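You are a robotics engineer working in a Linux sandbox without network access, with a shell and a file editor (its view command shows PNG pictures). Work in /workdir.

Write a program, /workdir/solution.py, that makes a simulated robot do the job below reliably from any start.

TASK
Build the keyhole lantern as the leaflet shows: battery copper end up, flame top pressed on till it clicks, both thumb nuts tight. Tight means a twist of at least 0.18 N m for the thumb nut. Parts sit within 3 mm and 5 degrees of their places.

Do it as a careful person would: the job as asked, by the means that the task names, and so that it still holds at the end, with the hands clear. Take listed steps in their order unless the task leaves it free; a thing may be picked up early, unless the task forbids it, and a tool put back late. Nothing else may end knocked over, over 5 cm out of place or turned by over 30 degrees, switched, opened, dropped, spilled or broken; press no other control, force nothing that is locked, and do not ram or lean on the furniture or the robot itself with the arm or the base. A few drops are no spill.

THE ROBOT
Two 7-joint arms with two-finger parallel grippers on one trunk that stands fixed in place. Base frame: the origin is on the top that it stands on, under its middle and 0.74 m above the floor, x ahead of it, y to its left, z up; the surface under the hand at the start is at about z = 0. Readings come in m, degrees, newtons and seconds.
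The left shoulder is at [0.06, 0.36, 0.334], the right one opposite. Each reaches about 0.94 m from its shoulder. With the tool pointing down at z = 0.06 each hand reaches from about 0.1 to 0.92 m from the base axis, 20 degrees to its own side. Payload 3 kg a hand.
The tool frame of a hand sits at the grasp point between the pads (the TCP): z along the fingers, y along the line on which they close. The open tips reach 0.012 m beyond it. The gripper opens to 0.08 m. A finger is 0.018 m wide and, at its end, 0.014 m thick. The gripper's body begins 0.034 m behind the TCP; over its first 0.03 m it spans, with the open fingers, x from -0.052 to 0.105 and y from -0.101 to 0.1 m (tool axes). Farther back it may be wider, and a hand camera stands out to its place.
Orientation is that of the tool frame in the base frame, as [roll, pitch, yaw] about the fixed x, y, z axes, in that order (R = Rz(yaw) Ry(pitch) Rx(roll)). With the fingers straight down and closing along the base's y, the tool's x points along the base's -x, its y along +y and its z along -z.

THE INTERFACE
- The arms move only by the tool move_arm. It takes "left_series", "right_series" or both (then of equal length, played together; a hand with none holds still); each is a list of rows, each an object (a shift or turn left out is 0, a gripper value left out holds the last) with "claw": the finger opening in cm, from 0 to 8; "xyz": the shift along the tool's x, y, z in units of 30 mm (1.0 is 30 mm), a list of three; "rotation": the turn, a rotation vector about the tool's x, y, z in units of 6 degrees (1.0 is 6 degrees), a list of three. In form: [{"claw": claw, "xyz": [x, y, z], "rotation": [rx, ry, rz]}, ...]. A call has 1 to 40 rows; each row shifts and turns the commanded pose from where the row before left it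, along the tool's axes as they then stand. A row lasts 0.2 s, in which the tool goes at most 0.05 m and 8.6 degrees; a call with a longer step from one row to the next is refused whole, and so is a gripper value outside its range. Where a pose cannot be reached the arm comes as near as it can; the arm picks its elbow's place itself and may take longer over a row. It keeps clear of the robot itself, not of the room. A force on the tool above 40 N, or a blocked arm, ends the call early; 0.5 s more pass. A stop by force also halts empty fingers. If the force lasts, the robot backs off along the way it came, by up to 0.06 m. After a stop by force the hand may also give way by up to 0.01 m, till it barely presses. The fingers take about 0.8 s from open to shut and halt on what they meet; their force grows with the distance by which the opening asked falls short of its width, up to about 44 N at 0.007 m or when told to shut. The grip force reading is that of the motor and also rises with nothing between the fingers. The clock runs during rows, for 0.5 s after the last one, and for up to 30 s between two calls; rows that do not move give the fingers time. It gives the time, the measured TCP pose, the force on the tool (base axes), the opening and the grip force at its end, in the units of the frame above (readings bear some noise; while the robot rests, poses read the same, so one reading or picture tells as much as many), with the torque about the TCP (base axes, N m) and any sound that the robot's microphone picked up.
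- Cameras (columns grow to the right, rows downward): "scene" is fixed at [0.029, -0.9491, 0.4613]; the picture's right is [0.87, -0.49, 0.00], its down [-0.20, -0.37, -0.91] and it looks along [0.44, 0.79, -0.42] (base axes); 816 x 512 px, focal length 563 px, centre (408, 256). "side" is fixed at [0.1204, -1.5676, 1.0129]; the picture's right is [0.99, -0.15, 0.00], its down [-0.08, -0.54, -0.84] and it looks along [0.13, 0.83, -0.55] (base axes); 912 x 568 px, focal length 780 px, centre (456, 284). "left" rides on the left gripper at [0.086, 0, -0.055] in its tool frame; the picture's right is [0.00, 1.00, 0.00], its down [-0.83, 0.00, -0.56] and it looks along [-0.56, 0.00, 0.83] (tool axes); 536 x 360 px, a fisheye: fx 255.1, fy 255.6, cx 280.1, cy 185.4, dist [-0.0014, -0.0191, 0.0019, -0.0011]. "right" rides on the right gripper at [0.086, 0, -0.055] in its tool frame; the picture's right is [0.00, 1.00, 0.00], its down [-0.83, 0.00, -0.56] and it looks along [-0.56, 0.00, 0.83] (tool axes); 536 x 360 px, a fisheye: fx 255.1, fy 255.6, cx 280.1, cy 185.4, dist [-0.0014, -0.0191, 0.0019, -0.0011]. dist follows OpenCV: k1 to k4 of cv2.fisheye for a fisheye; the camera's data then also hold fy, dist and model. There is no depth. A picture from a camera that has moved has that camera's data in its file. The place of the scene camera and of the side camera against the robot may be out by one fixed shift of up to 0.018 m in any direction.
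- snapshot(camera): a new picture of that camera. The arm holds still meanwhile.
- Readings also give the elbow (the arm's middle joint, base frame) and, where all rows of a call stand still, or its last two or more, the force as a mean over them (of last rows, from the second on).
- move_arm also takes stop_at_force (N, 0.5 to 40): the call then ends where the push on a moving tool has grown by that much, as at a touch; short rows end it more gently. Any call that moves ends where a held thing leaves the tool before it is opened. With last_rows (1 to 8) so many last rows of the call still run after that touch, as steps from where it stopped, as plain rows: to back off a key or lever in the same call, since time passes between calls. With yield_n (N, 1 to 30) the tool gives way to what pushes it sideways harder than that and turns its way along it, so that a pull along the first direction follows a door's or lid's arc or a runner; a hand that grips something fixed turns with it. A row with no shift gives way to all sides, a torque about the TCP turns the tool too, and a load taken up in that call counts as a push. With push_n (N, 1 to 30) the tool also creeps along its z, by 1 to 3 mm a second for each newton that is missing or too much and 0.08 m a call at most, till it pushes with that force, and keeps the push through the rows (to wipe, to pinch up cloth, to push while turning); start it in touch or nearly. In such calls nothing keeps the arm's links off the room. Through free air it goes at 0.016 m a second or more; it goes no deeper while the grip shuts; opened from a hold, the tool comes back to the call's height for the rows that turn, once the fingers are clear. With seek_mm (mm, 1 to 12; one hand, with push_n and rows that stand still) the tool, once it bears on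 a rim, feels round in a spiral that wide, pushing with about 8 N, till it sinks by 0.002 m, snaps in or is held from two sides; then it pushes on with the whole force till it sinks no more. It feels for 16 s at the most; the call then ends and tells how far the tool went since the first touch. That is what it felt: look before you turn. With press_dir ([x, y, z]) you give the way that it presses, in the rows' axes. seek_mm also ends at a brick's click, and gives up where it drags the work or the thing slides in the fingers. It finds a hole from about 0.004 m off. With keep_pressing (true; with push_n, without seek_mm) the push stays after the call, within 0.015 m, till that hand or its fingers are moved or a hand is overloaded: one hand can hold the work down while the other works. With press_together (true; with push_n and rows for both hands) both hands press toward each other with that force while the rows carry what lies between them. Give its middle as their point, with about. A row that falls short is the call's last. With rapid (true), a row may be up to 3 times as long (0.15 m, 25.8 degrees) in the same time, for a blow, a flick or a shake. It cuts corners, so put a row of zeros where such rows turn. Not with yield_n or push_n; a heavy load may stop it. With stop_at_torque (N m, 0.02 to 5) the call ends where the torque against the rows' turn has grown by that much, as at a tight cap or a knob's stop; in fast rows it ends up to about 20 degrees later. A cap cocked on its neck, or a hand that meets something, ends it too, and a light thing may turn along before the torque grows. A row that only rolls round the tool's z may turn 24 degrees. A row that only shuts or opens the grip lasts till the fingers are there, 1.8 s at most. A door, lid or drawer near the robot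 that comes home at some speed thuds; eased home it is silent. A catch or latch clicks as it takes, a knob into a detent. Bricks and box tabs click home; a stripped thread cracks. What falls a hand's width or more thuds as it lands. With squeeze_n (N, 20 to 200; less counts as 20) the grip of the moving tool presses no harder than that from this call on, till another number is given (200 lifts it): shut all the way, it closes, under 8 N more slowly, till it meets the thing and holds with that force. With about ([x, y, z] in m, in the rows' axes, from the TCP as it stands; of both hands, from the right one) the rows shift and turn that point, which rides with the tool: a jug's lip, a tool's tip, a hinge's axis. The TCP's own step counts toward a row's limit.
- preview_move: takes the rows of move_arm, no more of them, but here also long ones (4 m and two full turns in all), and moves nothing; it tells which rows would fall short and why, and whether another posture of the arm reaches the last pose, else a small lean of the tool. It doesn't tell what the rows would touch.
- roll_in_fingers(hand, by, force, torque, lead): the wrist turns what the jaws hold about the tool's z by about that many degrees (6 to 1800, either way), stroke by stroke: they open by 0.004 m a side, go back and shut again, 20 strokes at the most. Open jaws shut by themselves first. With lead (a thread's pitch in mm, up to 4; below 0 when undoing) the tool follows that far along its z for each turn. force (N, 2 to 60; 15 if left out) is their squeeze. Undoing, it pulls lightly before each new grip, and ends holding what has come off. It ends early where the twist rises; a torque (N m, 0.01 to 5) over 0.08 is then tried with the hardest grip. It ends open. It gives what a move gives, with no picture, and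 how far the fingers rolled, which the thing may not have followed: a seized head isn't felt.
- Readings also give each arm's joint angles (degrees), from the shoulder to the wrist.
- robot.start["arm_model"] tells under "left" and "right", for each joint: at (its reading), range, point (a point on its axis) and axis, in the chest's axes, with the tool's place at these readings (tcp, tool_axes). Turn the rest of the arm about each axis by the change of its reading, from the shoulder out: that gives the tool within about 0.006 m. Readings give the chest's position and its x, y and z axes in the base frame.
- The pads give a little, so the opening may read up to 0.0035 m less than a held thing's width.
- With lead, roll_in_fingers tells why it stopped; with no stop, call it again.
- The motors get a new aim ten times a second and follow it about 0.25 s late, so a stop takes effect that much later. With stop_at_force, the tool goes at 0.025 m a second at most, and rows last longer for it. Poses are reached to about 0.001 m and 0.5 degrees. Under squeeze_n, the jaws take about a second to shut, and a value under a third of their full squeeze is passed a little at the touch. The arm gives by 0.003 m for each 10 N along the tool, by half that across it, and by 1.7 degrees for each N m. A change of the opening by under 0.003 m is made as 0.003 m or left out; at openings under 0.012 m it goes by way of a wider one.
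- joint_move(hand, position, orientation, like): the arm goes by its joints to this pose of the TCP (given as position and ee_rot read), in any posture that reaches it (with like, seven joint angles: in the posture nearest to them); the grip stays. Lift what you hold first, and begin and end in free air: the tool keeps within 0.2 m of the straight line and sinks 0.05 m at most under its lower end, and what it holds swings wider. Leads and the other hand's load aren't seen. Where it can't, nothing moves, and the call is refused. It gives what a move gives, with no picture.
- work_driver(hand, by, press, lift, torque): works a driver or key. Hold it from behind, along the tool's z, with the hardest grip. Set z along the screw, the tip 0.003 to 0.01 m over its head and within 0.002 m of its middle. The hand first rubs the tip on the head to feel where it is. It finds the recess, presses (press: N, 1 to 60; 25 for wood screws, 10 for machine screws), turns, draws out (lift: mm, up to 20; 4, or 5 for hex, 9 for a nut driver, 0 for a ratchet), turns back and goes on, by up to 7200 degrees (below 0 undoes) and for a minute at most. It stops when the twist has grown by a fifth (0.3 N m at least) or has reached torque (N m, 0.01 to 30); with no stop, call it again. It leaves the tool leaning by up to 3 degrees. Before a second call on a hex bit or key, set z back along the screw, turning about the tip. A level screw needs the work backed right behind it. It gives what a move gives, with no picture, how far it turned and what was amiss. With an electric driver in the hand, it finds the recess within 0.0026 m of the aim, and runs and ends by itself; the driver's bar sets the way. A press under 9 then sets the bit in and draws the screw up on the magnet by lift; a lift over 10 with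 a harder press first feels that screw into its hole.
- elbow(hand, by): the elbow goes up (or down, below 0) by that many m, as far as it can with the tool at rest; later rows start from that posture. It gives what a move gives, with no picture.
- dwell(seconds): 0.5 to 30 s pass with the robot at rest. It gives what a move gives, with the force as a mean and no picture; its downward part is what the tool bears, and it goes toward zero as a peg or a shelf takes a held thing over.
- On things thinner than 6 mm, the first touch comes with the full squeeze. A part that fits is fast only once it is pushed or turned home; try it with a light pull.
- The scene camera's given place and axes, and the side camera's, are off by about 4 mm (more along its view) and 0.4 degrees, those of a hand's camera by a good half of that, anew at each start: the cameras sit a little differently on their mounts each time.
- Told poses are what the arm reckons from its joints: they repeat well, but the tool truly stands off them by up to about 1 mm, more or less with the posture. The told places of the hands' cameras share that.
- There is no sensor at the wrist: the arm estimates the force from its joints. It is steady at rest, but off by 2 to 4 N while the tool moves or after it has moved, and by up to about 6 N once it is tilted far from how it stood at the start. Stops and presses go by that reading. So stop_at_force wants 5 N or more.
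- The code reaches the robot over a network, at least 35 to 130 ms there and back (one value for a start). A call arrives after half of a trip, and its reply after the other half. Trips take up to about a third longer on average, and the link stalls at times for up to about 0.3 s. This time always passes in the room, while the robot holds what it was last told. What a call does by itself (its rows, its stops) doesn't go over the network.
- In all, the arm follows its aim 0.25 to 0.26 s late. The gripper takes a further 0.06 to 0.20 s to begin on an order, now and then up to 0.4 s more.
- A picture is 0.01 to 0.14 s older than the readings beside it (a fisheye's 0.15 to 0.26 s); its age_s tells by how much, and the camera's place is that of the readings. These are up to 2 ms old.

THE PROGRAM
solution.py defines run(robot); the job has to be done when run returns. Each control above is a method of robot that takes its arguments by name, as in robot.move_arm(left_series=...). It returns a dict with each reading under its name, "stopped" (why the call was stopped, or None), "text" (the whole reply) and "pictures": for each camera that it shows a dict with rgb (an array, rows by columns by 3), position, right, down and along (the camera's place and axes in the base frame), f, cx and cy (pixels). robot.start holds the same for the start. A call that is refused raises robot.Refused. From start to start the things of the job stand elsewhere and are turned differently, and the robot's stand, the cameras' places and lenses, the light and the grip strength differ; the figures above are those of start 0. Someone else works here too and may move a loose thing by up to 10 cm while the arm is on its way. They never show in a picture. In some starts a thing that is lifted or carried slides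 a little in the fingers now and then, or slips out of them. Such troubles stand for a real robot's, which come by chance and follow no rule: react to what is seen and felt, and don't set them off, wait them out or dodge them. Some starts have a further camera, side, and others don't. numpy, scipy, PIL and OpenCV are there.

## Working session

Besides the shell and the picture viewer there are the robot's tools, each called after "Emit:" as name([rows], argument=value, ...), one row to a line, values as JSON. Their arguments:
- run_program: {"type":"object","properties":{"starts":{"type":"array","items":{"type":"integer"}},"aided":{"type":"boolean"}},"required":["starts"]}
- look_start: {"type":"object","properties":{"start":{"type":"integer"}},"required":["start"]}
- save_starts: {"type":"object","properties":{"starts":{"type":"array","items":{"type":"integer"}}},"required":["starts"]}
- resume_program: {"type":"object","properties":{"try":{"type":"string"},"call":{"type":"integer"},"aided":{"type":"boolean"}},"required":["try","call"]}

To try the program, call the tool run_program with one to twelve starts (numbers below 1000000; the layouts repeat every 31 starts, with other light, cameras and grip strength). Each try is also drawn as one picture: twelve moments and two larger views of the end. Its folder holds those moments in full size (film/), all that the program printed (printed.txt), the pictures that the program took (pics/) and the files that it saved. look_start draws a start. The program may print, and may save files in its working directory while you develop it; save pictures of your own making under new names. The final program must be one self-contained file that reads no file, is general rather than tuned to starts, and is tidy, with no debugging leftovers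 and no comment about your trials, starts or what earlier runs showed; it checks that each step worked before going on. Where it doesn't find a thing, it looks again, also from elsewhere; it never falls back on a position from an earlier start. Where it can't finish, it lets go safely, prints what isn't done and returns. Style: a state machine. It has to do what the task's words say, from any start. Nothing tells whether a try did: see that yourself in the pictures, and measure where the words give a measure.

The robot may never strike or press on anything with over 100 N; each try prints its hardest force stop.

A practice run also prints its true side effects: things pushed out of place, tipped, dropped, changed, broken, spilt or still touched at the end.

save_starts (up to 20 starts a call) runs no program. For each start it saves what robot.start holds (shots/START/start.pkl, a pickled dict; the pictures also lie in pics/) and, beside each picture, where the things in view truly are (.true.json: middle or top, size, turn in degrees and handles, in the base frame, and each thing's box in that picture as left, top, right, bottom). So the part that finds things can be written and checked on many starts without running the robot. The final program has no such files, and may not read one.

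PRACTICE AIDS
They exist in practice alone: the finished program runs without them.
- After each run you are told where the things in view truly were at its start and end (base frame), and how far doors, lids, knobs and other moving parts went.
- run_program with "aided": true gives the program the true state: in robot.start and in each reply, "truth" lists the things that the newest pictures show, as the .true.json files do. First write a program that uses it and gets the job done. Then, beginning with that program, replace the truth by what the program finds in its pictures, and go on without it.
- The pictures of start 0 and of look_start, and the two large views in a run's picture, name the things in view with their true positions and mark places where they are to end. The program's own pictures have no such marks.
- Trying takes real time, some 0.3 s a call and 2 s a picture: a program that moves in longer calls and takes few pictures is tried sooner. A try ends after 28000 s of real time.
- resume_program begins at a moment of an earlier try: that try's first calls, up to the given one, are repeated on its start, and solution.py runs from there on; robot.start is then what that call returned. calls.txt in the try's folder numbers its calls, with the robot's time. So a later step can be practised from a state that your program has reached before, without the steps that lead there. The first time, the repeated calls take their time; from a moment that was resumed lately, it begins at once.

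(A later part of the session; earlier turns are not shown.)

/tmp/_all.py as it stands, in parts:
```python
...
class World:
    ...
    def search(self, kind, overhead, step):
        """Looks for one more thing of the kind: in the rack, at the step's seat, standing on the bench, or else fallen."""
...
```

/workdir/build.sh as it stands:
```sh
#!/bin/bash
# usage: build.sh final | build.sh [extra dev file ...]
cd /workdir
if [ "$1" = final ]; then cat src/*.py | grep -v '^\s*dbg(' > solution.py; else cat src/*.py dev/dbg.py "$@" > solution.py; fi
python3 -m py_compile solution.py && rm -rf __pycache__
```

```bash
cd /workdir && cat dev/looks.py dev/dbg.py dev/resume.py
```

```text
exec(open('/workdir/dev/lib.py').read())
import pickle
KIND={k.name:k for k in (BENCH,BASE,RACK,*LOOSE_KINDS)}
def load_looks(d,want=lambda r:True):
    recs=pickle.load(open(f'{d}/looks.pkl','rb'))
    fs=[f for f in sorted(glob.glob(f'{d}/pics/*t.png'),key=lambda f:int(f.split('/')[-1].split('_')[0]))]
    pos=np.array([json.load(open(f.replace('.png','.json')))['position'] for f in fs])
    cams={'left':Camera(),'right':Camera()}; k=-1
    for r in recs:
        k+=1+next(i for i in range(len(fs)-k-1) if np.abs(pos[k+1+i]-r['told'][:3,3]).max()<1e-6)
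        if not want(r): continue
        c=cams[r['side']]; c.mount=r['mount']; c.bench_tint=r['tint']
        v=View(load_pic(fs[k]),c,r['tool'],r['opening']); v.name=fs[k]; v.drift=np.eye(4); r['view']=v
        r['scene']={i:Thing(KIND[n].shape,T,KIND[n]) for i,n,T in r['things']}
        if 'part' in r:
            i,n,T=r['part']; r['held']=i not in r['scene']
            if r['held']: r['scene'][i]=Thing(KIND[n].shape,r['tool']@r['grip'],KIND[n])
            r['thing']=r['scene'][i]
    return [r for r in recs if 'view' in r],cams
def tiles(ims,cols,size):
    out=np.zeros((-(-len(ims)//cols)*size,cols*size,3),np.uint8)
    for i,im in enumerate(ims):
        im=im[:size,:size]; out[i//cols*size:i//cols*size+im.shape[0],i%cols*size:i%cols*size+im.shape[1]]=im
    cv2.imwrite('/tmp/o.png',out)
def crop(r,size=400,margin=15,things=None,dots=True,gain=1.0):
    v=r['view']; th=things or [r['thing']]
    keep=v.rgb; v.rgb=np.clip(keep*gain,0,255)
    if dots: im=overlay(v,th,list(r['scene'].values()),crop=margin,size=size)
    else: im=overlay(v,[Thing(Shape(*t.shape.solids),t.pose) for t in th],[],crop=margin,size=size)
    v.rgb=keep
    cv2.putText(im,f"{r['call']} {r['state']}",(4,14),0,0.5,(0,255,255)); return im
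def refit(items,builder,dims,free,freedom=spread((1.5,1.5,0.6),(0.15,0.15,0.7)),rounds=(4,3,2,2,2),sigma=1.5):
    """items: (thing, view, scene); every item has a pose of its own."""
    dims=dict(dims); d0=dict(dims)
    items=[(copy(t),v,[o for o in sc if o is not t]) for t,v,sc in items]
    us=[resting(t,freedom) for t,_,_ in items]
    for reach in rounds:
        for inner in range(2):
            sh=builder(**dims); alt=[builder(**{**dims,k:dims[k]+1e-4}) for k in free]
            S=np.eye(len(free))/sigma**2; b=-np.array([dims[k]-d0[k] for k in free])/sigma**2; parts=[]
            for (th,v,sc),u in zip(items,us):
                th.shape=sh; t=Trace(th,v,sc,reach)
                if not len(t): continue
                width=reach*0.5; m,tr=t.misses(width); w=tr/(1+(m/(0.6*width))**2)**2
                eye=transform(inverse(th.pose),v.pose[:3,3]); g=t.leverage(th.pose)[:,:3]; o=sh.outline(eye)
                B=np.array([(((a.outline(eye)-o)[t.shown,:3]*g).sum(1)/1e-4 if len(a.outline(eye))==len(o) else 0*g[:,0]) for a in alt]).T
                A=u.leverage(t); K=np.diag(u.spread**-2.)
                Haa=A.T@(A*w[:,None])+K; Hab=A.T@(B*w[:,None]); ba=A.T@(w*m)-K@u.twist
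                S+=B.T@(B*w[:,None])-Hab.T@np.linalg.solve(Haa,Hab); b+=B.T@(w*m)-Hab.T@np.linalg.solve(Haa,ba); parts.append((u,Haa,Hab,ba))
            step=np.linalg.solve(S,b)
            for u,Haa,Hab,ba in parts: u.move(np.linalg.solve(Haa,ba-Hab@step))
            for k,s in zip(free,step): dims[k]+=s
    sh=builder(**dims)
    for t,_,_ in items: t.shape=sh
    print(' '.join(f'{k}={dims[k]:.2f}({s:.2f})' for k,s in zip(free,np.sqrt(np.diag(np.linalg.inv(S))))),'| support',np.mean([edge_support(t,[v],sc) for t,v,sc in items]).round(2),'n',len(items),'dz',np.mean([u.twist[2]*1000 for u in us]).round(2))
    return dims,items
def items_of(recs,name,near=0.2,upright=True):
    out=[]
    for r in recs:
        for t in r['scene'].values():
            c=transform(t.pose,t.shape.bounds.centre)
            if t.kind.name==name and np.linalg.norm(c-r['view'].pose[:3,3])<near and r['view'].sees(t.points(),list(r['scene'].values()),own=t).mean()>0.15:
                t=r['scene'][next(k for k,o in r['scene'].items() if o is t)]
                if upright: t.pose=shift(*t.pose[:3,3])@turn('z',heading(t.pose[:3,0]))
                out.append((t,r['view'],list(r['scene'].values())))
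    return out
def show_items(items,size=320,margin=8,gain=1.3):
    ims=[]
    for t,v,sc in items:
        keep=v.rgb; v.rgb=np.clip(keep*gain,0,255); ims.append(overlay(v,[t],sc,crop=margin,size=size)); v.rgb=keep
    return ims
def each_look(d,want=lambda r:True):
    recs=pickle.load(open(f'{d}/looks.pkl','rb'))
    fs=[f for f in sorted(glob.glob(f'{d}/pics/*t.png'),key=lambda f:int(f.split('/')[-1].split('_')[0]))]
    pos=np.array([json.load(open(f.replace('.png','.json')))['position'] for f in fs]); k=-1
    for r in recs:
        k+=1+next(i for i in range(len(fs)-k-1) if np.abs(pos[k+1+i]-r['told'][:3,3]).max()<1e-6)
        if not want(r): continue
        r=dict(r); c=Camera(); c.mount=r['mount']; c.bench_tint=r['tint']
        v=View(load_pic(fs[k]),c,r['tool'],r['opening']); v.name=fs[k]; told=v.pose; v.drift=r['drift']; r['view']=v
        r['scene']={i:Thing(KIND[n].shape,T,KIND[n]) for i,n,T in r['things']}
        if 'part' in r:
            i,n,T=r['part']; r['held']=i not in r['scene'] and r['state']!='CHECK'
            if i not in r['scene']: r['scene'][i]=Thing(KIND[n].shape,v.pose@inverse(told)@r['tool']@r['grip'] if r['held'] else T,KIND[n])
            r['thing']=r['scene'][i]
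        yield r


import time as _time
_LOG = {'file': None, 'link': None, 'calls': 0, 't0': _time.time()}
def show(T): return f"({T[0,3]*1000:.1f},{T[1,3]*1000:.1f},{T[2,3]*1000:.1f}) yaw {heading(T[:3,0]):.1f} lean {lean(T):.1f}"
def tw(T): t = twist_between(np.eye(4), T); return np.round(np.r_[t[:3] * 1000, np.degrees(t[3:])], 2)
np.set_printoptions(suppress=True, linewidth=200)
def dbg(*a):
    if _LOG['file'] is None: _LOG['file'] = open('log.txt', 'w')
    print(f"[{_LOG['calls']} {_LOG['link'].readings['time_s'] if _LOG['link'] else 0:.0f}s]", *a, file=_LOG['file'], flush=True)
_call = Link.call
def _counted(self, control, **kw):
    _LOG['link'] = self
    reply = _call(self, control, **kw); _LOG['calls'] += 1
    if control == 'preview_move' and 'fall short' in reply['text']: dbg('   preview:', reply['text'][:250])
    if reply.get('stopped'): dbg('   stopped:', reply['stopped'][:110])
    extra = [l for l in reply['text'].split('\n') if control != 'snapshot' and not l.startswith(('time_s', 'left_', 'right_', 'chest', 'stop', 'left joints', 'right joints', 'every row'))]
    if extra and control != 'preview_move': dbg('   said:', control, ' | '.join(extra)[:400])
    if reply.get('truth'): _LOG['truth'] = reply['truth']
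    return reply
Link.call = _counted

def truth_of(part):
    T = _LOG.get('truth')
    if not T: return ''
    T = T['things'] if isinstance(T, dict) and 'things' in T else T
    try:
        c = transform(part.pose, part.shape.bounds.centre)
        ts = [t for t in T if part.kind.name.split()[-1] in t['name']]
        t = min(ts, key=lambda t: np.linalg.norm(np.array(t['centre']) - c))
        return f"TRUE-est {np.round((np.array(t['centre']) - c) * 1000, 1)} yaw {t['yaw'] - heading(part.pose[:3, 0]):.1f} tilt {t['tilt']} z {t['foot_top_z']}"
    except Exception as e:
        return f'(no truth {type(e).__name__})'
def probe(b):
    if not _LOG.get('truth'): return ''
    view = b.plan.arm.look()
    return truth_of(Thing(b.plan.part.shape, view.tool @ b.plan.grip, b.plan.part.kind))

import pickle as _pickle
_DUMP = {'records': [], 'pending': None, 'builder': None}
_init = Builder.__init__
def _remember(self, robot):
    _init(self, robot); _DUMP['builder'] = self
Builder.__init__ = _remember
_look = Arm.look
def _looked(self):
    _flush()
    view = _look(self)
    _DUMP['pending'] = dict(call=_LOG['calls'], side=self.side, tool=view.tool, opening=self.opening, told=view.told, joints=self.joints, truth=_LOG.get('truth'), state=_LOG.get('state'), view=view)
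    return view
Arm.look = _looked
def _flush():
    rec, b = _DUMP['pending'], _DUMP['builder']
    if rec is None: return
    _DUMP['pending'] = None
    view = rec.pop('view')
    rec.update(mount=view.camera.mount, drift=view.drift, tint=view.camera.bench_tint, things=[(id(t), t.kind.name, t.pose.copy()) for t in [b.world.bench, *b.world.things[1:]] if t])
    if b.plan: rec.update(part=(id(b.plan.part), b.plan.part.kind.name, b.plan.part.pose.copy()), grip=b.plan.grip, goal=b.plan.goal.name)
    _DUMP['records'].append(rec)
    _pickle.dump(_DUMP['records'], open('looks.pkl', 'wb'))
_call2 = Link.call
def _flushed(self, control, **kw):
    _flush()
    return _call2(self, control, **kw)
Link.call = _flushed
_dbg = dbg
def dbg(*a):
    if a and isinstance(a[0], str) and a[0] in State.__members__: _LOG['state'] = a[0]
    _dbg(*a)
    if a and isinstance(a[0], str) and a[0] in State.__members__: _checkpoint(a[0])

import io as _io, zlib as _zlib
def _named(b):
    names = {('class', k): v for k, v in globals().items() if isinstance(v, type) and k in 'Thing Camera Chain Arm World Planner Plan Visit Step Shape Solid Link'.split()}
    for kind in (BENCH, BASE, RACK, *LOOSE_KINDS): names['kind', kind.name] = kind; names['shape', kind.name] = kind.shape
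    for step in b.steps: names['step', step.name] = step
    names['link',] = b.link; names['stand',] = b.world.stand; names['steps',] = b.steps
    for arm in b.arms: names['chain', arm.side] = arm.chain
    return names
def _checkpoint(state):
    b = _DUMP['builder']; ids = {id(v): k for k, v in _named(b).items()}
    class P(_pickle.Pickler):
        def persistent_id(self, o): return ('none',) if isinstance(o, View) else ('class', o.__name__) if isinstance(o, type) and o is globals().get(o.__name__) and o.__module__ == Thing.__module__ else ids.get(id(o))
    f = _io.BytesIO(); P(f).dump(b.__dict__)
    with open('states.pkl', 'ab') as out: _pickle.dump((_LOG['calls'], b.link.readings['time_s'], state, _zlib.compress(f.getvalue())), out)
def _restore(robot, calls, blob):
    b = Builder(robot); names = _named(b)
    class U(_pickle.Unpickler):
        def persistent_load(self, k): return globals()[k[1]] if k[0] == 'class' else names.get(k)
    fresh = dict(b.__dict__)
    b.__dict__.update(U(_io.BytesIO(_zlib.decompress(blob))).load())
    for old, new in zip([*fresh['arms'], fresh['world'], fresh['planner']], [*b.arms, b.world, b.planner]): new.__dict__ = {**old.__dict__, **new.__dict__}
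    b.views = []; _LOG['calls'] = calls; _LOG['link'] = b.link
    return b
"""usage: resume.py RUN CALL [extra.py]: builds a solution that goes on from the state entered at that log call number."""
import sys, pickle, subprocess
run, call = sys.argv[1], int(sys.argv[2])
f = open(f'{run}/states.pkl', 'rb'); states = []
try:
    while True: states.append(pickle.load(f))
except EOFError: pass
n, t, state, blob = next(s for s in states if s[0] == call)
lines = [l.split() for l in open(f'{run}/calls.txt')]
m = [l for l in lines if l and l[0].isdigit() and abs(float(l[1]) - t) < 0.06]; print('state', state, 'calls.txt:', m); n = int(m[-1][0])
extra = open(sys.argv[3]).read() if len(sys.argv) > 3 else 'def go(b, state): b.run(state)\n'
open('/tmp/_resume.py', 'w').write(f"\n{extra}\n_BLOB = {blob!r}\ndef run(robot):\n    go(_restore(robot, {n}, _BLOB), State.{state})\n")
subprocess.run(['bash', '/workdir/build.sh', '/tmp/_resume.py'])
```

```bash
cd /workdir && python3 - <<'E'
import glob,re
for d in sorted(glob.glob('runs/03[67]_start*')):
    L=open(d+'/log.txt').read().split('\n'); out=[]; cur=None
    for l in L:
        m=re.search(r'\] GRASP (.*)',l)
        if m: cur=[m.group(1).split()[-1][:4],'',0,'']; out.append(cur)
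        if cur is None: continue
        m=re.search(r'width ([0-9.]+) ([0-9.]+)',l)
        if m: cur[1]=f'{float(m.group(1))*1000:.1f}/{float(m.group(2)):.0f}'
        m=re.search(r'held \S+ \S+ \[(.*)\]',l)
        if m:
            v=list(map(float,m.group(1).split())); cur[2]+=v[1]
        m=re.search(r'TROUBLE stopped (in row (\d+))?.*left the tool',l)
        if m: cur[3]='OUT'+str(m.group(2))
    print(d[5:],len(out),' '.join(f"{i}:{k}{'('+w+')' if k=='nut' else ''}{f' {s:.1f}' if abs(s)>1.5 else ''}{' '+o if o else ''};" for i,(k,w,s,o) in enumerate(out) if o or abs(s)>1.5 or k=='nut'))
E
```

```text
036_start0 21 13:pane -3.7; 16:nut(24.6/44); 19:nut(24.5/44); 20:nut(24.6/44);
036_start1 28 18:nut(24.6/24); 19:nut(25.2/24); 20:nut(25.0/24) OUT9; 21:nut(24.6/23) OUT5; 22:nut(16.9/24); 23:nut(16.9/24); 24:nut(16.9/24); 25:nut(16.9/23); 26:nut(16.9/24); 27:nut(16.9/24);
036_start11 19 0:dish -3.7; 7:hand 1.7; 13:pane -6.3; 17:nut(24.6/37); 18:nut(24.4/37) -2.3;
036_start12 0 
036_start17 17 
036_start5 21 18:nut(24.9/40); 19:nut(24.8/40); 20:nut(24.8/40);
036_start6 20 14:nut(25.1/28); 17:nut(25.1/28); 18:nut(24.8/29); 19:nut(25.1/28);
036_start9 19 16:nut(24.9/41); 17:nut(24.4/41); 18:nut(25.1/41);
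037_start1 20 4:top 1.6; 17:nut(24.6/24); 18:nut(25.0/24); 19:nut(24.6/24) OUT6;
037_start10 21 7:hand 1.6; 17:nut(24.6/24); 18:nut(25.0/24); 19:nut(25.2/24) 3.2; 20:nut(25.0/24);
037_start12 21 7:hand -2.8; 13:pane -7.1; 17:nut(24.8/32) -8.4; 18:nut(24.8/32); 19:nut(24.4/32) -2.7; 20:nut(24.8/32);
037_start13 19 8:post OUT4; 17:nut(24.8/44); 18:nut(24.5/45) OUT5;
037_start14 20 3:batt -6.7; 5:top -2.3; 18:nut(25.2/32); 19:nut(24.8/32);
037_start15 20 18:nut(24.6/44); 19:nut(25.0/44);
037_start16 18 16:nut(24.5/26); 17:nut(24.8/26);
037_start17 20 7:hand 1.5; 17:nut(25.2/25); 18:nut(24.6/25); 19:nut(25.1/25);
037_start2 19 15:hand 1.6; 16:nut(25.0/21); 17:nut(24.8/21); 18:nut(24.9/20);
037_start4 21 12:pane -5.8; 15:pane -6.6; 17:hand OUT4; 19:nut(25.0/41); 20:nut(25.0/41);
037_start6 20 14:nut(25.1/28); 15:roof -3.6; 16:hand -3.7; 17:nut(24.6/28); 18:nut(25.1/28); 19:nut(25.1/28);
037_start8 25 3:batt OUT9; 4:batt OUT5; 9:hand -3.8; 18:pane -9.8; 19:nut(24.9/28) OUTNone; 20:roof -9.5; 22:nut(24.6/28); 23:nut(24.6/28) OUT4; 24:nut(24.6/28) OUT6;
```

```bash
cd /workdir && grep -n -E "REVISIT|TIGHTEN|TROUBLE|said|stopped|tight|checked|tugged|set on" runs/037_start6/log.txt | awk -F'[][]' '{split($2,a," "); if (a[1]>640) print}' | cut -c1-330 | head -50
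```

```text
521:[645 974s]    checked [ 0.33  0.01  0.   -0.01  0.02 -0.  ] 0.63 
540:[670 1012s]    stopped: stopped in row 3 (right hand): the force on the tool changed by as much as was asked; the commanded pose now l
544:[674 1016s]    checked [-0.06 -0.14  0.    0.    0.    0.  ] 0.65 
566:[704 1060s]    set on 5.87 [3.  2.4 0.8] 
571:[708 1065s]    tugged 4.81 -3.23 [ 1.8 -1.  -8. ]
574:[762 1170s] TIGHTEN thumb nut
575:[764 1186s]    said: roll_in_fingers fingers rolled: 50.0 | strokes: 2
577:[774 1206s] TIGHTEN thumb nut
578:[776 1222s]    said: roll_in_fingers fingers rolled: 50.0 | strokes: 2
580:[785 1242s] TIGHTEN thumb nut
581:[787 1256s]    stopped: the twist at the wrist rose to the torque asked for
582:[787 1256s]    said: roll_in_fingers fingers rolled: 17.0 | strokes: 2
583:[787 1256s]    tight 2 
587:[791 1259s]    checked [-0.29  0.43 -0.   -0.01 -0.01 -0.  ] 0.69 
590:[792 1260s] REVISIT thumb nut
595:[811 1296s] TIGHTEN thumb nut
596:[813 1305s]    said: roll_in_fingers fingers rolled: 50.0 | strokes: 1
598:[822 1324s] TIGHTEN thumb nut
599:[824 1332s]    said: roll_in_fingers fingers rolled: 50.0 | strokes: 1
601:[834 1355s] TIGHTEN thumb nut
602:[836 1364s]    said: roll_in_fingers fingers rolled: 50.0 | strokes: 1
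604:[846 1384s] TIGHTEN thumb nut
605:[848 1393s]    said: roll_in_fingers fingers rolled: 50.0 | strokes: 1
607:[857 1413s] TIGHTEN thumb nut
608:[859 1421s]    said: roll_in_fingers fingers rolled: 50.0 | strokes: 1
610:[869 1444s] TIGHTEN thumb nut
611:[871 1453s]    said: roll_in_fingers fingers rolled: 50.0 | strokes: 1
613:[881 1472s] TIGHTEN thumb nut
614:[883 1481s]    said: roll_in_fingers fingers rolled: 50.0 | strokes: 1
615:[883 1481s] TROUBLE the thumb nut 1 does not get tight
637:[921 1532s] REVISIT thumb nut
641:[936 1559s] TIGHTEN thumb nut
642:[938 1567s]    said: roll_in_fingers fingers rolled: 50.0 | strokes: 1
644:[947 1586s] TIGHTEN thumb nut
645:[949 1595s]    said: roll_in_fingers fingers rolled: 50.0 | strokes: 1
647:[960 1617s] TIGHTEN thumb nut
648:[962 1626s]    said: roll_in_fingers fingers rolled: 50.0 | strokes: 1
650:[972 1646s] TIGHTEN thumb nut
651:[974 1662s]    said: roll_in_fingers fingers rolled: 50.0 | strokes: 2
653:[983 1681s] TIGHTEN thumb nut
654:[985 1690s]    said: roll_in_fingers fingers rolled: 50.0 | strokes: 1
656:[994 1709s] TIGHTEN thumb nut
657:[996 1717s]    said: roll_in_fingers fingers rolled: 50.0 | strokes: 1
659:[1006 1737s] TIGHTEN thumb nut
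660:[1008 1744s]    said: roll_in_fingers fingers rolled: 50.0 | strokes: 1
661:[1008 1744s] TROUBLE the thumb nut 1 does not get tight
683:[1046 1794s] REVISIT thumb nut
687:[1062 1823s] TIGHTEN thumb nut
688:[1064 1832s]    said: roll_in_fingers fingers rolled: 50.0 | strokes: 1
690:[1074 1853s] TIGHTEN thumb nut
```

```bash
cd /workdir && grep -E "plan thumb|TROUBLE|stopped|tight |rolled" runs/037_start6/log.txt | awk -F'[][]' '{split($2,a," "); if (a[1]>540) print}' | sed -E 's/.*rolled: ([0-9.]+) \| strokes: ([0-9]+)/~\1:\2/' | cut -c1-230 | tr '\n' '\t' | sed 's/\t~/ /g' | tr '\t' '\n' | tail -32; for d in runs/03[67]_start*; do echo $d $(grep -E "rolled|torque asked" $d/log.txt | sed -E 's/.*rolled: ([0-9.]+) \| strokes: ([0-9]+)/\1:\2/; s/.*torque asked.*/T/' | head -14); done
```

```text
[559 829s]    stopped: stopped in row 10 (left hand): the force on the tool changed by as much as was asked; the commanded pose now l
[564 834s] plan thumb nut 1 right (359.7,-219.9,15.0) yaw -7.5 lean 180.0 0.9
[646 977s] plan thumb nut right (292.3,-333.0,17.4) yaw -172.5 lean 157.5 2.5
[670 1012s]    stopped: stopped in row 3 (right hand): the force on the tool changed by as much as was asked; the commanded pose now l
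[675 1018s] plan thumb nut 2 left (379.9,-380.1,16.1) yaw 52.5 lean 172.5 1.3 50.0:2 50.0:2
[787 1256s]    stopped: the twist at the wrist rose to the torque asked for 17.0:2
[787 1256s]    tight 2 
[792 1260s] plan thumb nut 1 right (314.1,-74.0,190.0) yaw -89.5 lean 180.0 0.7 50.0:1 50.0:1 50.0:1 50.0:1 50.0:1 50.0:1 50.0:1
[883 1481s] TROUBLE the thumb nut 1 does not get tight
[921 1532s] plan thumb nut 1 right (314.1,-74.0,190.0) yaw -89.5 lean 180.0 0.7 50.0:1 50.0:1 50.0:1 50.0:2 50.0:1 50.0:1 50.0:1
[1008 1744s] TROUBLE the thumb nut 1 does not get tight
[1046 1794s] plan thumb nut 1 right (314.1,-74.0,190.0) yaw -89.5 lean 180.0 0.7 50.0:1 50.0:1 50.0:1 50.0:1 50.0:1 50.0:1 50.0:1
[1134 2005s] TROUBLE the thumb nut 1 does not get tight
[1172 2055s] plan thumb nut 1 right (314.1,-74.0,190.0) yaw -89.5 lean 180.0 0.7 50.0:1 50.0:1 50.0:1 50.0:1 50.0:1 50.0:1 50.0:1
[1258 2264s] TROUBLE the thumb nut 1 does not get tight
[1296 2314s] plan thumb nut 1 right (314.1,-74.0,190.0) yaw -89.5 lean 180.0 0.7 50.0:1 50.0:1 50.0:1 50.0:1 50.0:2 50.0:1 50.0:1
[1383 2529s] TROUBLE the thumb nut 1 does not get tight
[1421 2579s] plan thumb nut 1 right (314.1,-74.0,190.0) yaw -89.5 lean 180.0 0.7 50.0:1 50.0:1 50.0:1 50.0:1 50.0:1 50.0:1 50.0:1
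[1516 2796s] TROUBLE the thumb nut 1 does not get tight
[1554 2847s] plan thumb nut 1 right (314.1,-74.0,190.0) yaw -89.5 lean 180.0 0.7 50.0:1 50.0:1 50.0:1 50.0:1 50.0:2 50.0:1 50.0:1
[1642 3063s] TROUBLE the thumb nut 1 does not get tight
[1680 3113s] plan thumb nut 1 right (314.1,-74.0,190.0) yaw -89.5 lean 180.0 0.7 50.0:2 50.0:1 50.0:1 50.0:1 50.0:1 50.0:1 50.0:1
[1768 3330s] TROUBLE the thumb nut 1 does not get tight
[1806 3379s] plan thumb nut 1 right (314.1,-74.0,190.0) yaw -89.5 lean 180.0 0.7 50.0:1 50.0:1 50.0:1 50.0:1 50.0:1 50.0:1 50.0:1
[1892 3586s] TROUBLE the thumb nut 1 does not get tight
[1930 3635s] plan thumb nut 1 right (314.1,-74.0,190.0) yaw -89.5 lean 180.0 0.7 50.0:1 50.0:1 50.0:1 50.0:1 50.0:1 50.0:1 50.0:1
[2020 3848s] TROUBLE the thumb nut 1 does not get tight
[2058 3898s] plan thumb nut 1 right (314.1,-74.0,190.0) yaw -89.5 lean 180.0 0.7 50.0:1 50.0:1 50.0:1
[2113 4028s]    stopped: the twist at the wrist rose to the torque asked for 30.0:2
[2113 4028s]    tight 3 
runs/036_start0 T 2.0:2 T 2.0:2
runs/036_start1
runs/036_start11 T 38.0:2 T 2.0:2
runs/036_start12
runs/036_start17
runs/036_start5 T 2.0:2 T 2.0:2
runs/036_start6
runs/036_start9 T 11.0:2 T 2.0:2
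runs/037_start1
runs/037_start10 T 2.0:2 T 1.0:2
runs/037_start12 T 18.0:2 T 1.0:2
runs/037_start13
runs/037_start14 T 2.0:2 T 1.0:2
runs/037_start15 T 39.0:2 T 1.0:2
runs/037_start16 T 2.0:2 T 21.0:2
runs/037_start17 T 12.0:2 T 2.0:2
runs/037_start2 T 2.0:2 T 1.0:2
runs/037_start4 T 2.0:2 T 22.0:2
runs/037_start6 50.0:2 50.0:2 T 17.0:2 50.0:1 50.0:1 50.0:1 50.0:1 50.0:1 50.0:1 50.0:1 50.0:1 50.0:1 50.0:1
runs/037_start8
```

```bash
cd /workdir && cp -r src /tmp/src_037 && sed -n 95,280p src/10_geometry.py | grep -n -A12 -E "def (skin|bounds|gap|hull|core|crown)" | head -120; grep -n -A40 "^def seen_grip" src/30_vision.py; cat dev/x_nuts.py
```

```text
17:    def gap(self, points):
18-        """Signed distance of the points from the solid."""
19-        x, y, z = np.abs(points - self.centre).T
20-        if self.round:
21-            radius = np.hypot(x, y)
22-            beyond = [np.maximum(radius - self.half[0], self.bore - radius if self.bore else -np.inf), z - self.half[2]]
23-        else:
24-            beyond = [x - self.half[0], y - self.half[1], z - self.half[2]]
25-        return np.sqrt(sum(np.maximum(way, 0) ** 2 for way in beyond)) + np.minimum(reduce(np.maximum, beyond), 0)
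26-
27-    def blocks(self, eye, points, grown):
28-        """Which of the points the solid hides from the eye."""
29-        origin, rays, half = eye - self.centre, points - eye, self.half + grown
--
45:    def skin(self, spacing, inset=0.0):
46-        """Points spread over the solid's faces, keeping the inset from their borders."""
47-        def row(half):
48-            half = max(half - inset, 0.0)
49-            return np.linspace(-half, half, int(np.ceil(2 * half / spacing)) + 1)
50-
51-        def ring(radius, heights):
52-            angles = np.linspace(0, 2 * np.pi, 4 + int(2 * np.pi * radius / spacing), endpoint=False)
53-            return [(radius * np.cos(angle), radius * np.sin(angle), z) for angle in angles for z in heights]
54-
55-        if self.round:
56-            radius, height = self.half[1:]
57-            points = [point for wall in {radius, self.bore or radius} for point in ring(wall, row(height))]
--
129:    def gap(self, points):
130-        return np.min([solid.gap(points) for solid in self.solids], axis=0)
131-
132-    @cached_property
133:    def bounds(self):
134-        low = np.min([solid.centre - solid.half for solid in self.solids], axis=0)
135-        high = np.max([solid.centre + solid.half for solid in self.solids], axis=0)
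136-        return Solid((low + high) / 2, (high - low) / 2)
137-
138-    @cached_property
139:    def crown(self):
140-        """The height of its top in the middle."""
141-        heights = np.arange(0, 0.2, 0.1 * MM)
142-        return heights[self.gap(np.outer(heights, UP)) <= 0].max()
143-
144-    @cached_property
145:    def skin(self):
146-        return np.vstack([solid.skin(max(4 * MM, solid.half.max() / 16)) for solid in self.solids])
147-
148-    @cached_property
149:    def hull(self):
150-        """Fewer points on the skin, enough to keep clear of large things."""
151-        return np.vstack([solid.skin(60 * MM) for solid in self.solids])
152-
153-    @cached_property
154:    def core(self):
155-        """Points a little way under the skin."""
156-        return np.vstack([replace(solid, half=np.maximum(solid.half - 1.5 * MM, 0), bore=solid.bore and solid.bore + 1.5 * MM)
157-                          .skin(self.bounds.half.max() / 4) for solid in self.solids])
158-
159-    @cached_property
160-    def paint(self):
161-        """Points on the outside whose colour is known, and the name of each one's colour."""
162-        spacing = max(3 * MM, np.ptp(self.skin, axis=0).max() / 16)
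163-        patches = [(solid.skin(spacing, 2.5 * MM), solid.colour) for solid in self.solids if solid.colour]
164-        return (np.vstack([np.zeros((0, 3)), *(points for points, _ in patches)]),
165-                np.array([name for points, name in patches for _ in points]))
166-
--
185:    def gap(self, points):
186-        return self.shape.gap(transform(inverse(self.pose), points))
253:def seen_grip(shape, grip, view, scene):
254-    """How a held part lies in the fingers: as it did, unless the view plainly shows it slid down or swivelled."""
255-    pads = view.tool[:3, 1]
256-    frame = pose(view.tool[:3, 3], unit(np.array([np.cross(pads, UP), pads, UP - pads * pads[2]])).T)
257-    hold = inverse(frame) @ view.tool @ grip
258-    sliding = [(0, spread((0.1, 0.03, 2), 0.03), 0.08)]
259-    swivelling = [(tilt, spread((0.3, 0.03, 2), (0.03, 1, 0.03)), 0.2) for tilt in (0, -3, 3, -6, 6, -10, 10)]
260-    found = [(grip_support(Thing(shape, view.tool @ grip), view, scene), grip)]
261-    for down, (tilt, freedom, doubt) in itertools.product(range(-3, 19, 3), sliding + swivelling):
262-        part = Thing(shape, frame @ shift(z=-down * MM) @ turn('y', tilt) @ hold)
263-        fit([part], [view], scene, [Unknown(part, 'pose', freedom, inverse(hold))], (5, 3, 2))
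264-        change = np.abs(twist_between(frame, part.pose @ inverse(hold))) / spread((25, 25, 200), 100)
265-        found.append((grip_support(part, view, scene) - doubt - change.sum(), inverse(view.tool) @ part.pose))
266-    dbg('   held', round(found[0][0], 2), *[f'{s:.2f} {tw(inverse(frame) @ view.tool @ g @ inverse(hold))[::2]}' for s, g in sorted(found[1:], key=lambda p: -p[0])[:1]])
267-    return max(found, key=lambda pair: pair[0])[1]
268-
269-
270-def colour_support(thing, views, scene):
271-    """How well the pictures show the thing's colours where they should be."""
272-    local, names = thing.shape.paint
273-    points, scores = transform(thing.pose, local), []
274-    seen = [view.sees(points, [thing, *(other for other in scene if other is not thing)], own=thing) for view in views]
275-    for name in set(names):
276-        tints = np.vstack([view.tints(view.project(points[shown & (names == name)]))
277-                           for view, shown in zip(views, seen) if (shown & (names == name)).any()] or [np.zeros((0, 3))])
278-        if len(tints):
279-            scores.append(likeness(tints, name).mean())
280-    return float(np.mean(scores)) if scores else 0.0
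def run(robot):
    b = Builder(robot); b.steps[:] = b.steps[-2:]
    engage = Builder.engage; errs = [3.2, 0, -1.7] + [0] * 50
    def off(self):
        e = errs.pop(0); dbg('   error', e)
        self.offset = shift(*self.plan.arm.aim[:3, 0] * e * MM) @ self.offset
        self.plan.arm.move(self.tool_at(10 * MM)); return engage(self)
    Builder.engage = off
    b.run()
```

```bash
cd /workdir && sed -n 128,252p src/30_vision.py; sed -n 166,200p src/10_geometry.py | head -0; grep -n -A22 "^class Thing" src/10_geometry.py
```

```text
        return 1.5 * self.grain + 0.015 * self.sample(self.light, pixels)


# ---------------------------------------------------------------- fitting shapes to edges

class Trace:
    """The edges of one thing in one view, each with the picture's edges that lie near it."""

    def __init__(self, thing, view, scene, reach):
        self.thing, self.view = thing, view
        eye = view.pose[:3, 3]
        outline = thing.shape.outline(transform(inverse(thing.pose), eye))
        points = transform(thing.pose, outline[:, :3])
        tangents = outline[:, 3:] @ thing.pose[:3, :3].T
        others = [other for other in scene if other is not thing]
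        self.shown = view.sees(points, [thing, *others], own=thing)
        self.shown &= np.abs((unit(points - eye) * tangents).sum(axis=1)) < 0.975
        self.local = outline[self.shown, :3]
        if not len(self):
            return
        self.pixels = view.project(points[self.shown])
        along = unit(view.project(points[self.shown] + MM * tangents[self.shown]) - self.pixels)
        self.normals = along[:, ::-1] * [1, -1]
        steps = np.arange(-reach - 1, reach + 1.1, 0.5)
        line = self.pixels[:, None] + steps[None, :, None] * self.normals[:, None]
        profile = np.mean([view.contrast(line + side * along[:, None], self.normals[:, None])
                           for side in (-1, 0, 1)], axis=0) / view.plain(self.pixels)[:, None]
        before, peak, after = profile[:, :-2], profile[:, 1:-1], profile[:, 2:]
        bend = np.minimum(before - 2 * peak + after, -1e-6)
        self.places = steps[1:-1] + np.clip(0.25 * (before - after) / bend, -0.25, 0.25)
        self.strengths = np.where((peak >= before) & (peak > after) & (peak > 0.7), peak, 0)

    def __len__(self):
        return len(self.local)

    def misses(self, width):
        """Each point's distance in pixels from its likeliest edge, and the trust that edge earns."""
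        points = transform(self.thing.pose, self.local)
        moved = ((self.view.project(points) - self.pixels) * self.normals).sum(axis=1)
        apart = self.places - moved[:, None]
        best = np.argmax(self.strengths ** 0.7 * np.exp(-0.5 * (apart / width) ** 2), axis=1)
        rows = np.arange(len(best))
        strength = self.strengths[rows, best] ** 2
        return apart[rows, best], strength / (strength + 2.0)

    def leverage(self, frame):
        """Pixels that each point moves across its edge for a twist of the thing in the given frame."""
        points = transform(self.thing.pose, self.local)
        here = self.view.project(points)
        slope = np.stack([((self.view.project(points + 1e-5 * axis) - here) * self.normals).sum(axis=1) / 1e-5
                          for axis in frame[:3, :3].T], axis=1)
        return np.hstack([slope, np.cross(transform(inverse(frame), points), slope)])


def spread(millimetres, degrees):
    """How far a pose may be off: along and about its three axes."""
    return np.concatenate([np.ones(3) * millimetres * MM, np.radians(np.ones(3) * degrees)])


MOUNTING = spread((1.2, 1.2, 2.4), 0.25)


@dataclass
class Unknown:
    """A pose to be fitted: an attribute of its owner, free by `spread` in the axes of `frame`."""
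    owner: object
    attribute: str
    spread: np.ndarray
    frame: np.ndarray = field(default_factory=lambda: np.eye(4))

    def __post_init__(self):
        self.start = getattr(self.owner, self.attribute).copy()
        self.twist = np.zeros(6)

    def move(self, step):
        self.twist = self.twist + step
        setattr(self.owner, self.attribute, nudged(self.start @ self.frame, self.twist) @ inverse(self.frame))

    def leverage(self, trace):
        if self.owner is trace.thing:
            return trace.leverage(trace.thing.pose @ self.frame)
        if self.owner is trace.view or self.owner is trace.view.camera:
            return -trace.leverage(trace.view.pose)
        return np.zeros((len(trace), 6))


def fit(things, views, scene, unknowns, reaches=(6, 3, 2), fingers=False):
    """Moves the unknowns till the edges of the things, and of the fingers if asked, lie on the pictures' edges."""
    stiffness = np.concatenate([unknown.spread for unknown in unknowns]) ** -2
    for reach in reaches:
        traces = [trace for view in views for thing in [*things, *[view.hand] * fingers]
                  if len(trace := Trace(thing, view, scene, reach))]
        if not traces:
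            return
        levers = np.vstack([np.hstack([unknown.leverage(trace) for unknown in unknowns]) for trace in traces])
        for width in reach * np.array([0.8, 0.6, 0.45, 0.4]):
            misses, trust = np.hstack([trace.misses(width) for trace in traces])
            weights = trust / (1 + (misses / (0.6 * width)) ** 2) ** 2
            twists = np.concatenate([unknown.twist for unknown in unknowns])
            step = np.linalg.solve(levers.T @ (levers * weights[:, None]) + np.diag(stiffness),
                                   levers.T @ (weights * misses) - stiffness * twists)
            for unknown, part in zip(unknowns, step.reshape(-1, 6)):
                unknown.move(part)


def edge_support(thing, views, scene):
    """The share of the thing's edges in view that the pictures bear out; less where little of it is in view."""
    traces = [trace for view in views if len(trace := Trace(thing, view, scene, 2))]
    if not traces:
        return 0.0
    misses, trust = np.hstack([trace.misses(1.0) for trace in traces])
    enough = min(0.15 * len(views), 0.8) * len(thing.shape.edges)
    return float(np.sum(trust * np.exp(-0.5 * (misses / 0.8) ** 2)) / max(len(trust), enough))


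def grip_support(part, view, scene):
    """Like edge_support, with each edge counting by how far it would move if the part slid between the pads."""
    trace = Trace(part, view, scene, 2)
    if not len(trace):
        return 0.0
    misses, trust = trace.misses(1.0)
    weights = np.linalg.norm(trace.leverage(view.tool)[:, [0, 2, 4]] * [1, 1, 20], axis=1)
    return float(np.average(trust * np.exp(-0.5 * misses ** 2), weights=weights))


263:class Thing:
264-    shape: Shape
265-    pose: np.ndarray
266-    kind: 'Kind' = None
267-
268-    def hides(self, eye, points, grown):
269-        local = inverse(self.pose)
270-        eye, points = transform(local, eye), transform(local, points)
271-        hidden = self.shape.bounds.blocks(eye, points, grown)
272-        if hidden.any():
273-            hidden[hidden] = np.any([solid.blocks(eye, points[hidden], grown) for solid in self.shape.solids], axis=0)
274-        return hidden
275-
276-    def points(self):
277-        return transform(self.pose, self.shape.skin)
278-
279-    def gap(self, points):
280-        return self.shape.gap(transform(inverse(self.pose), points))
```

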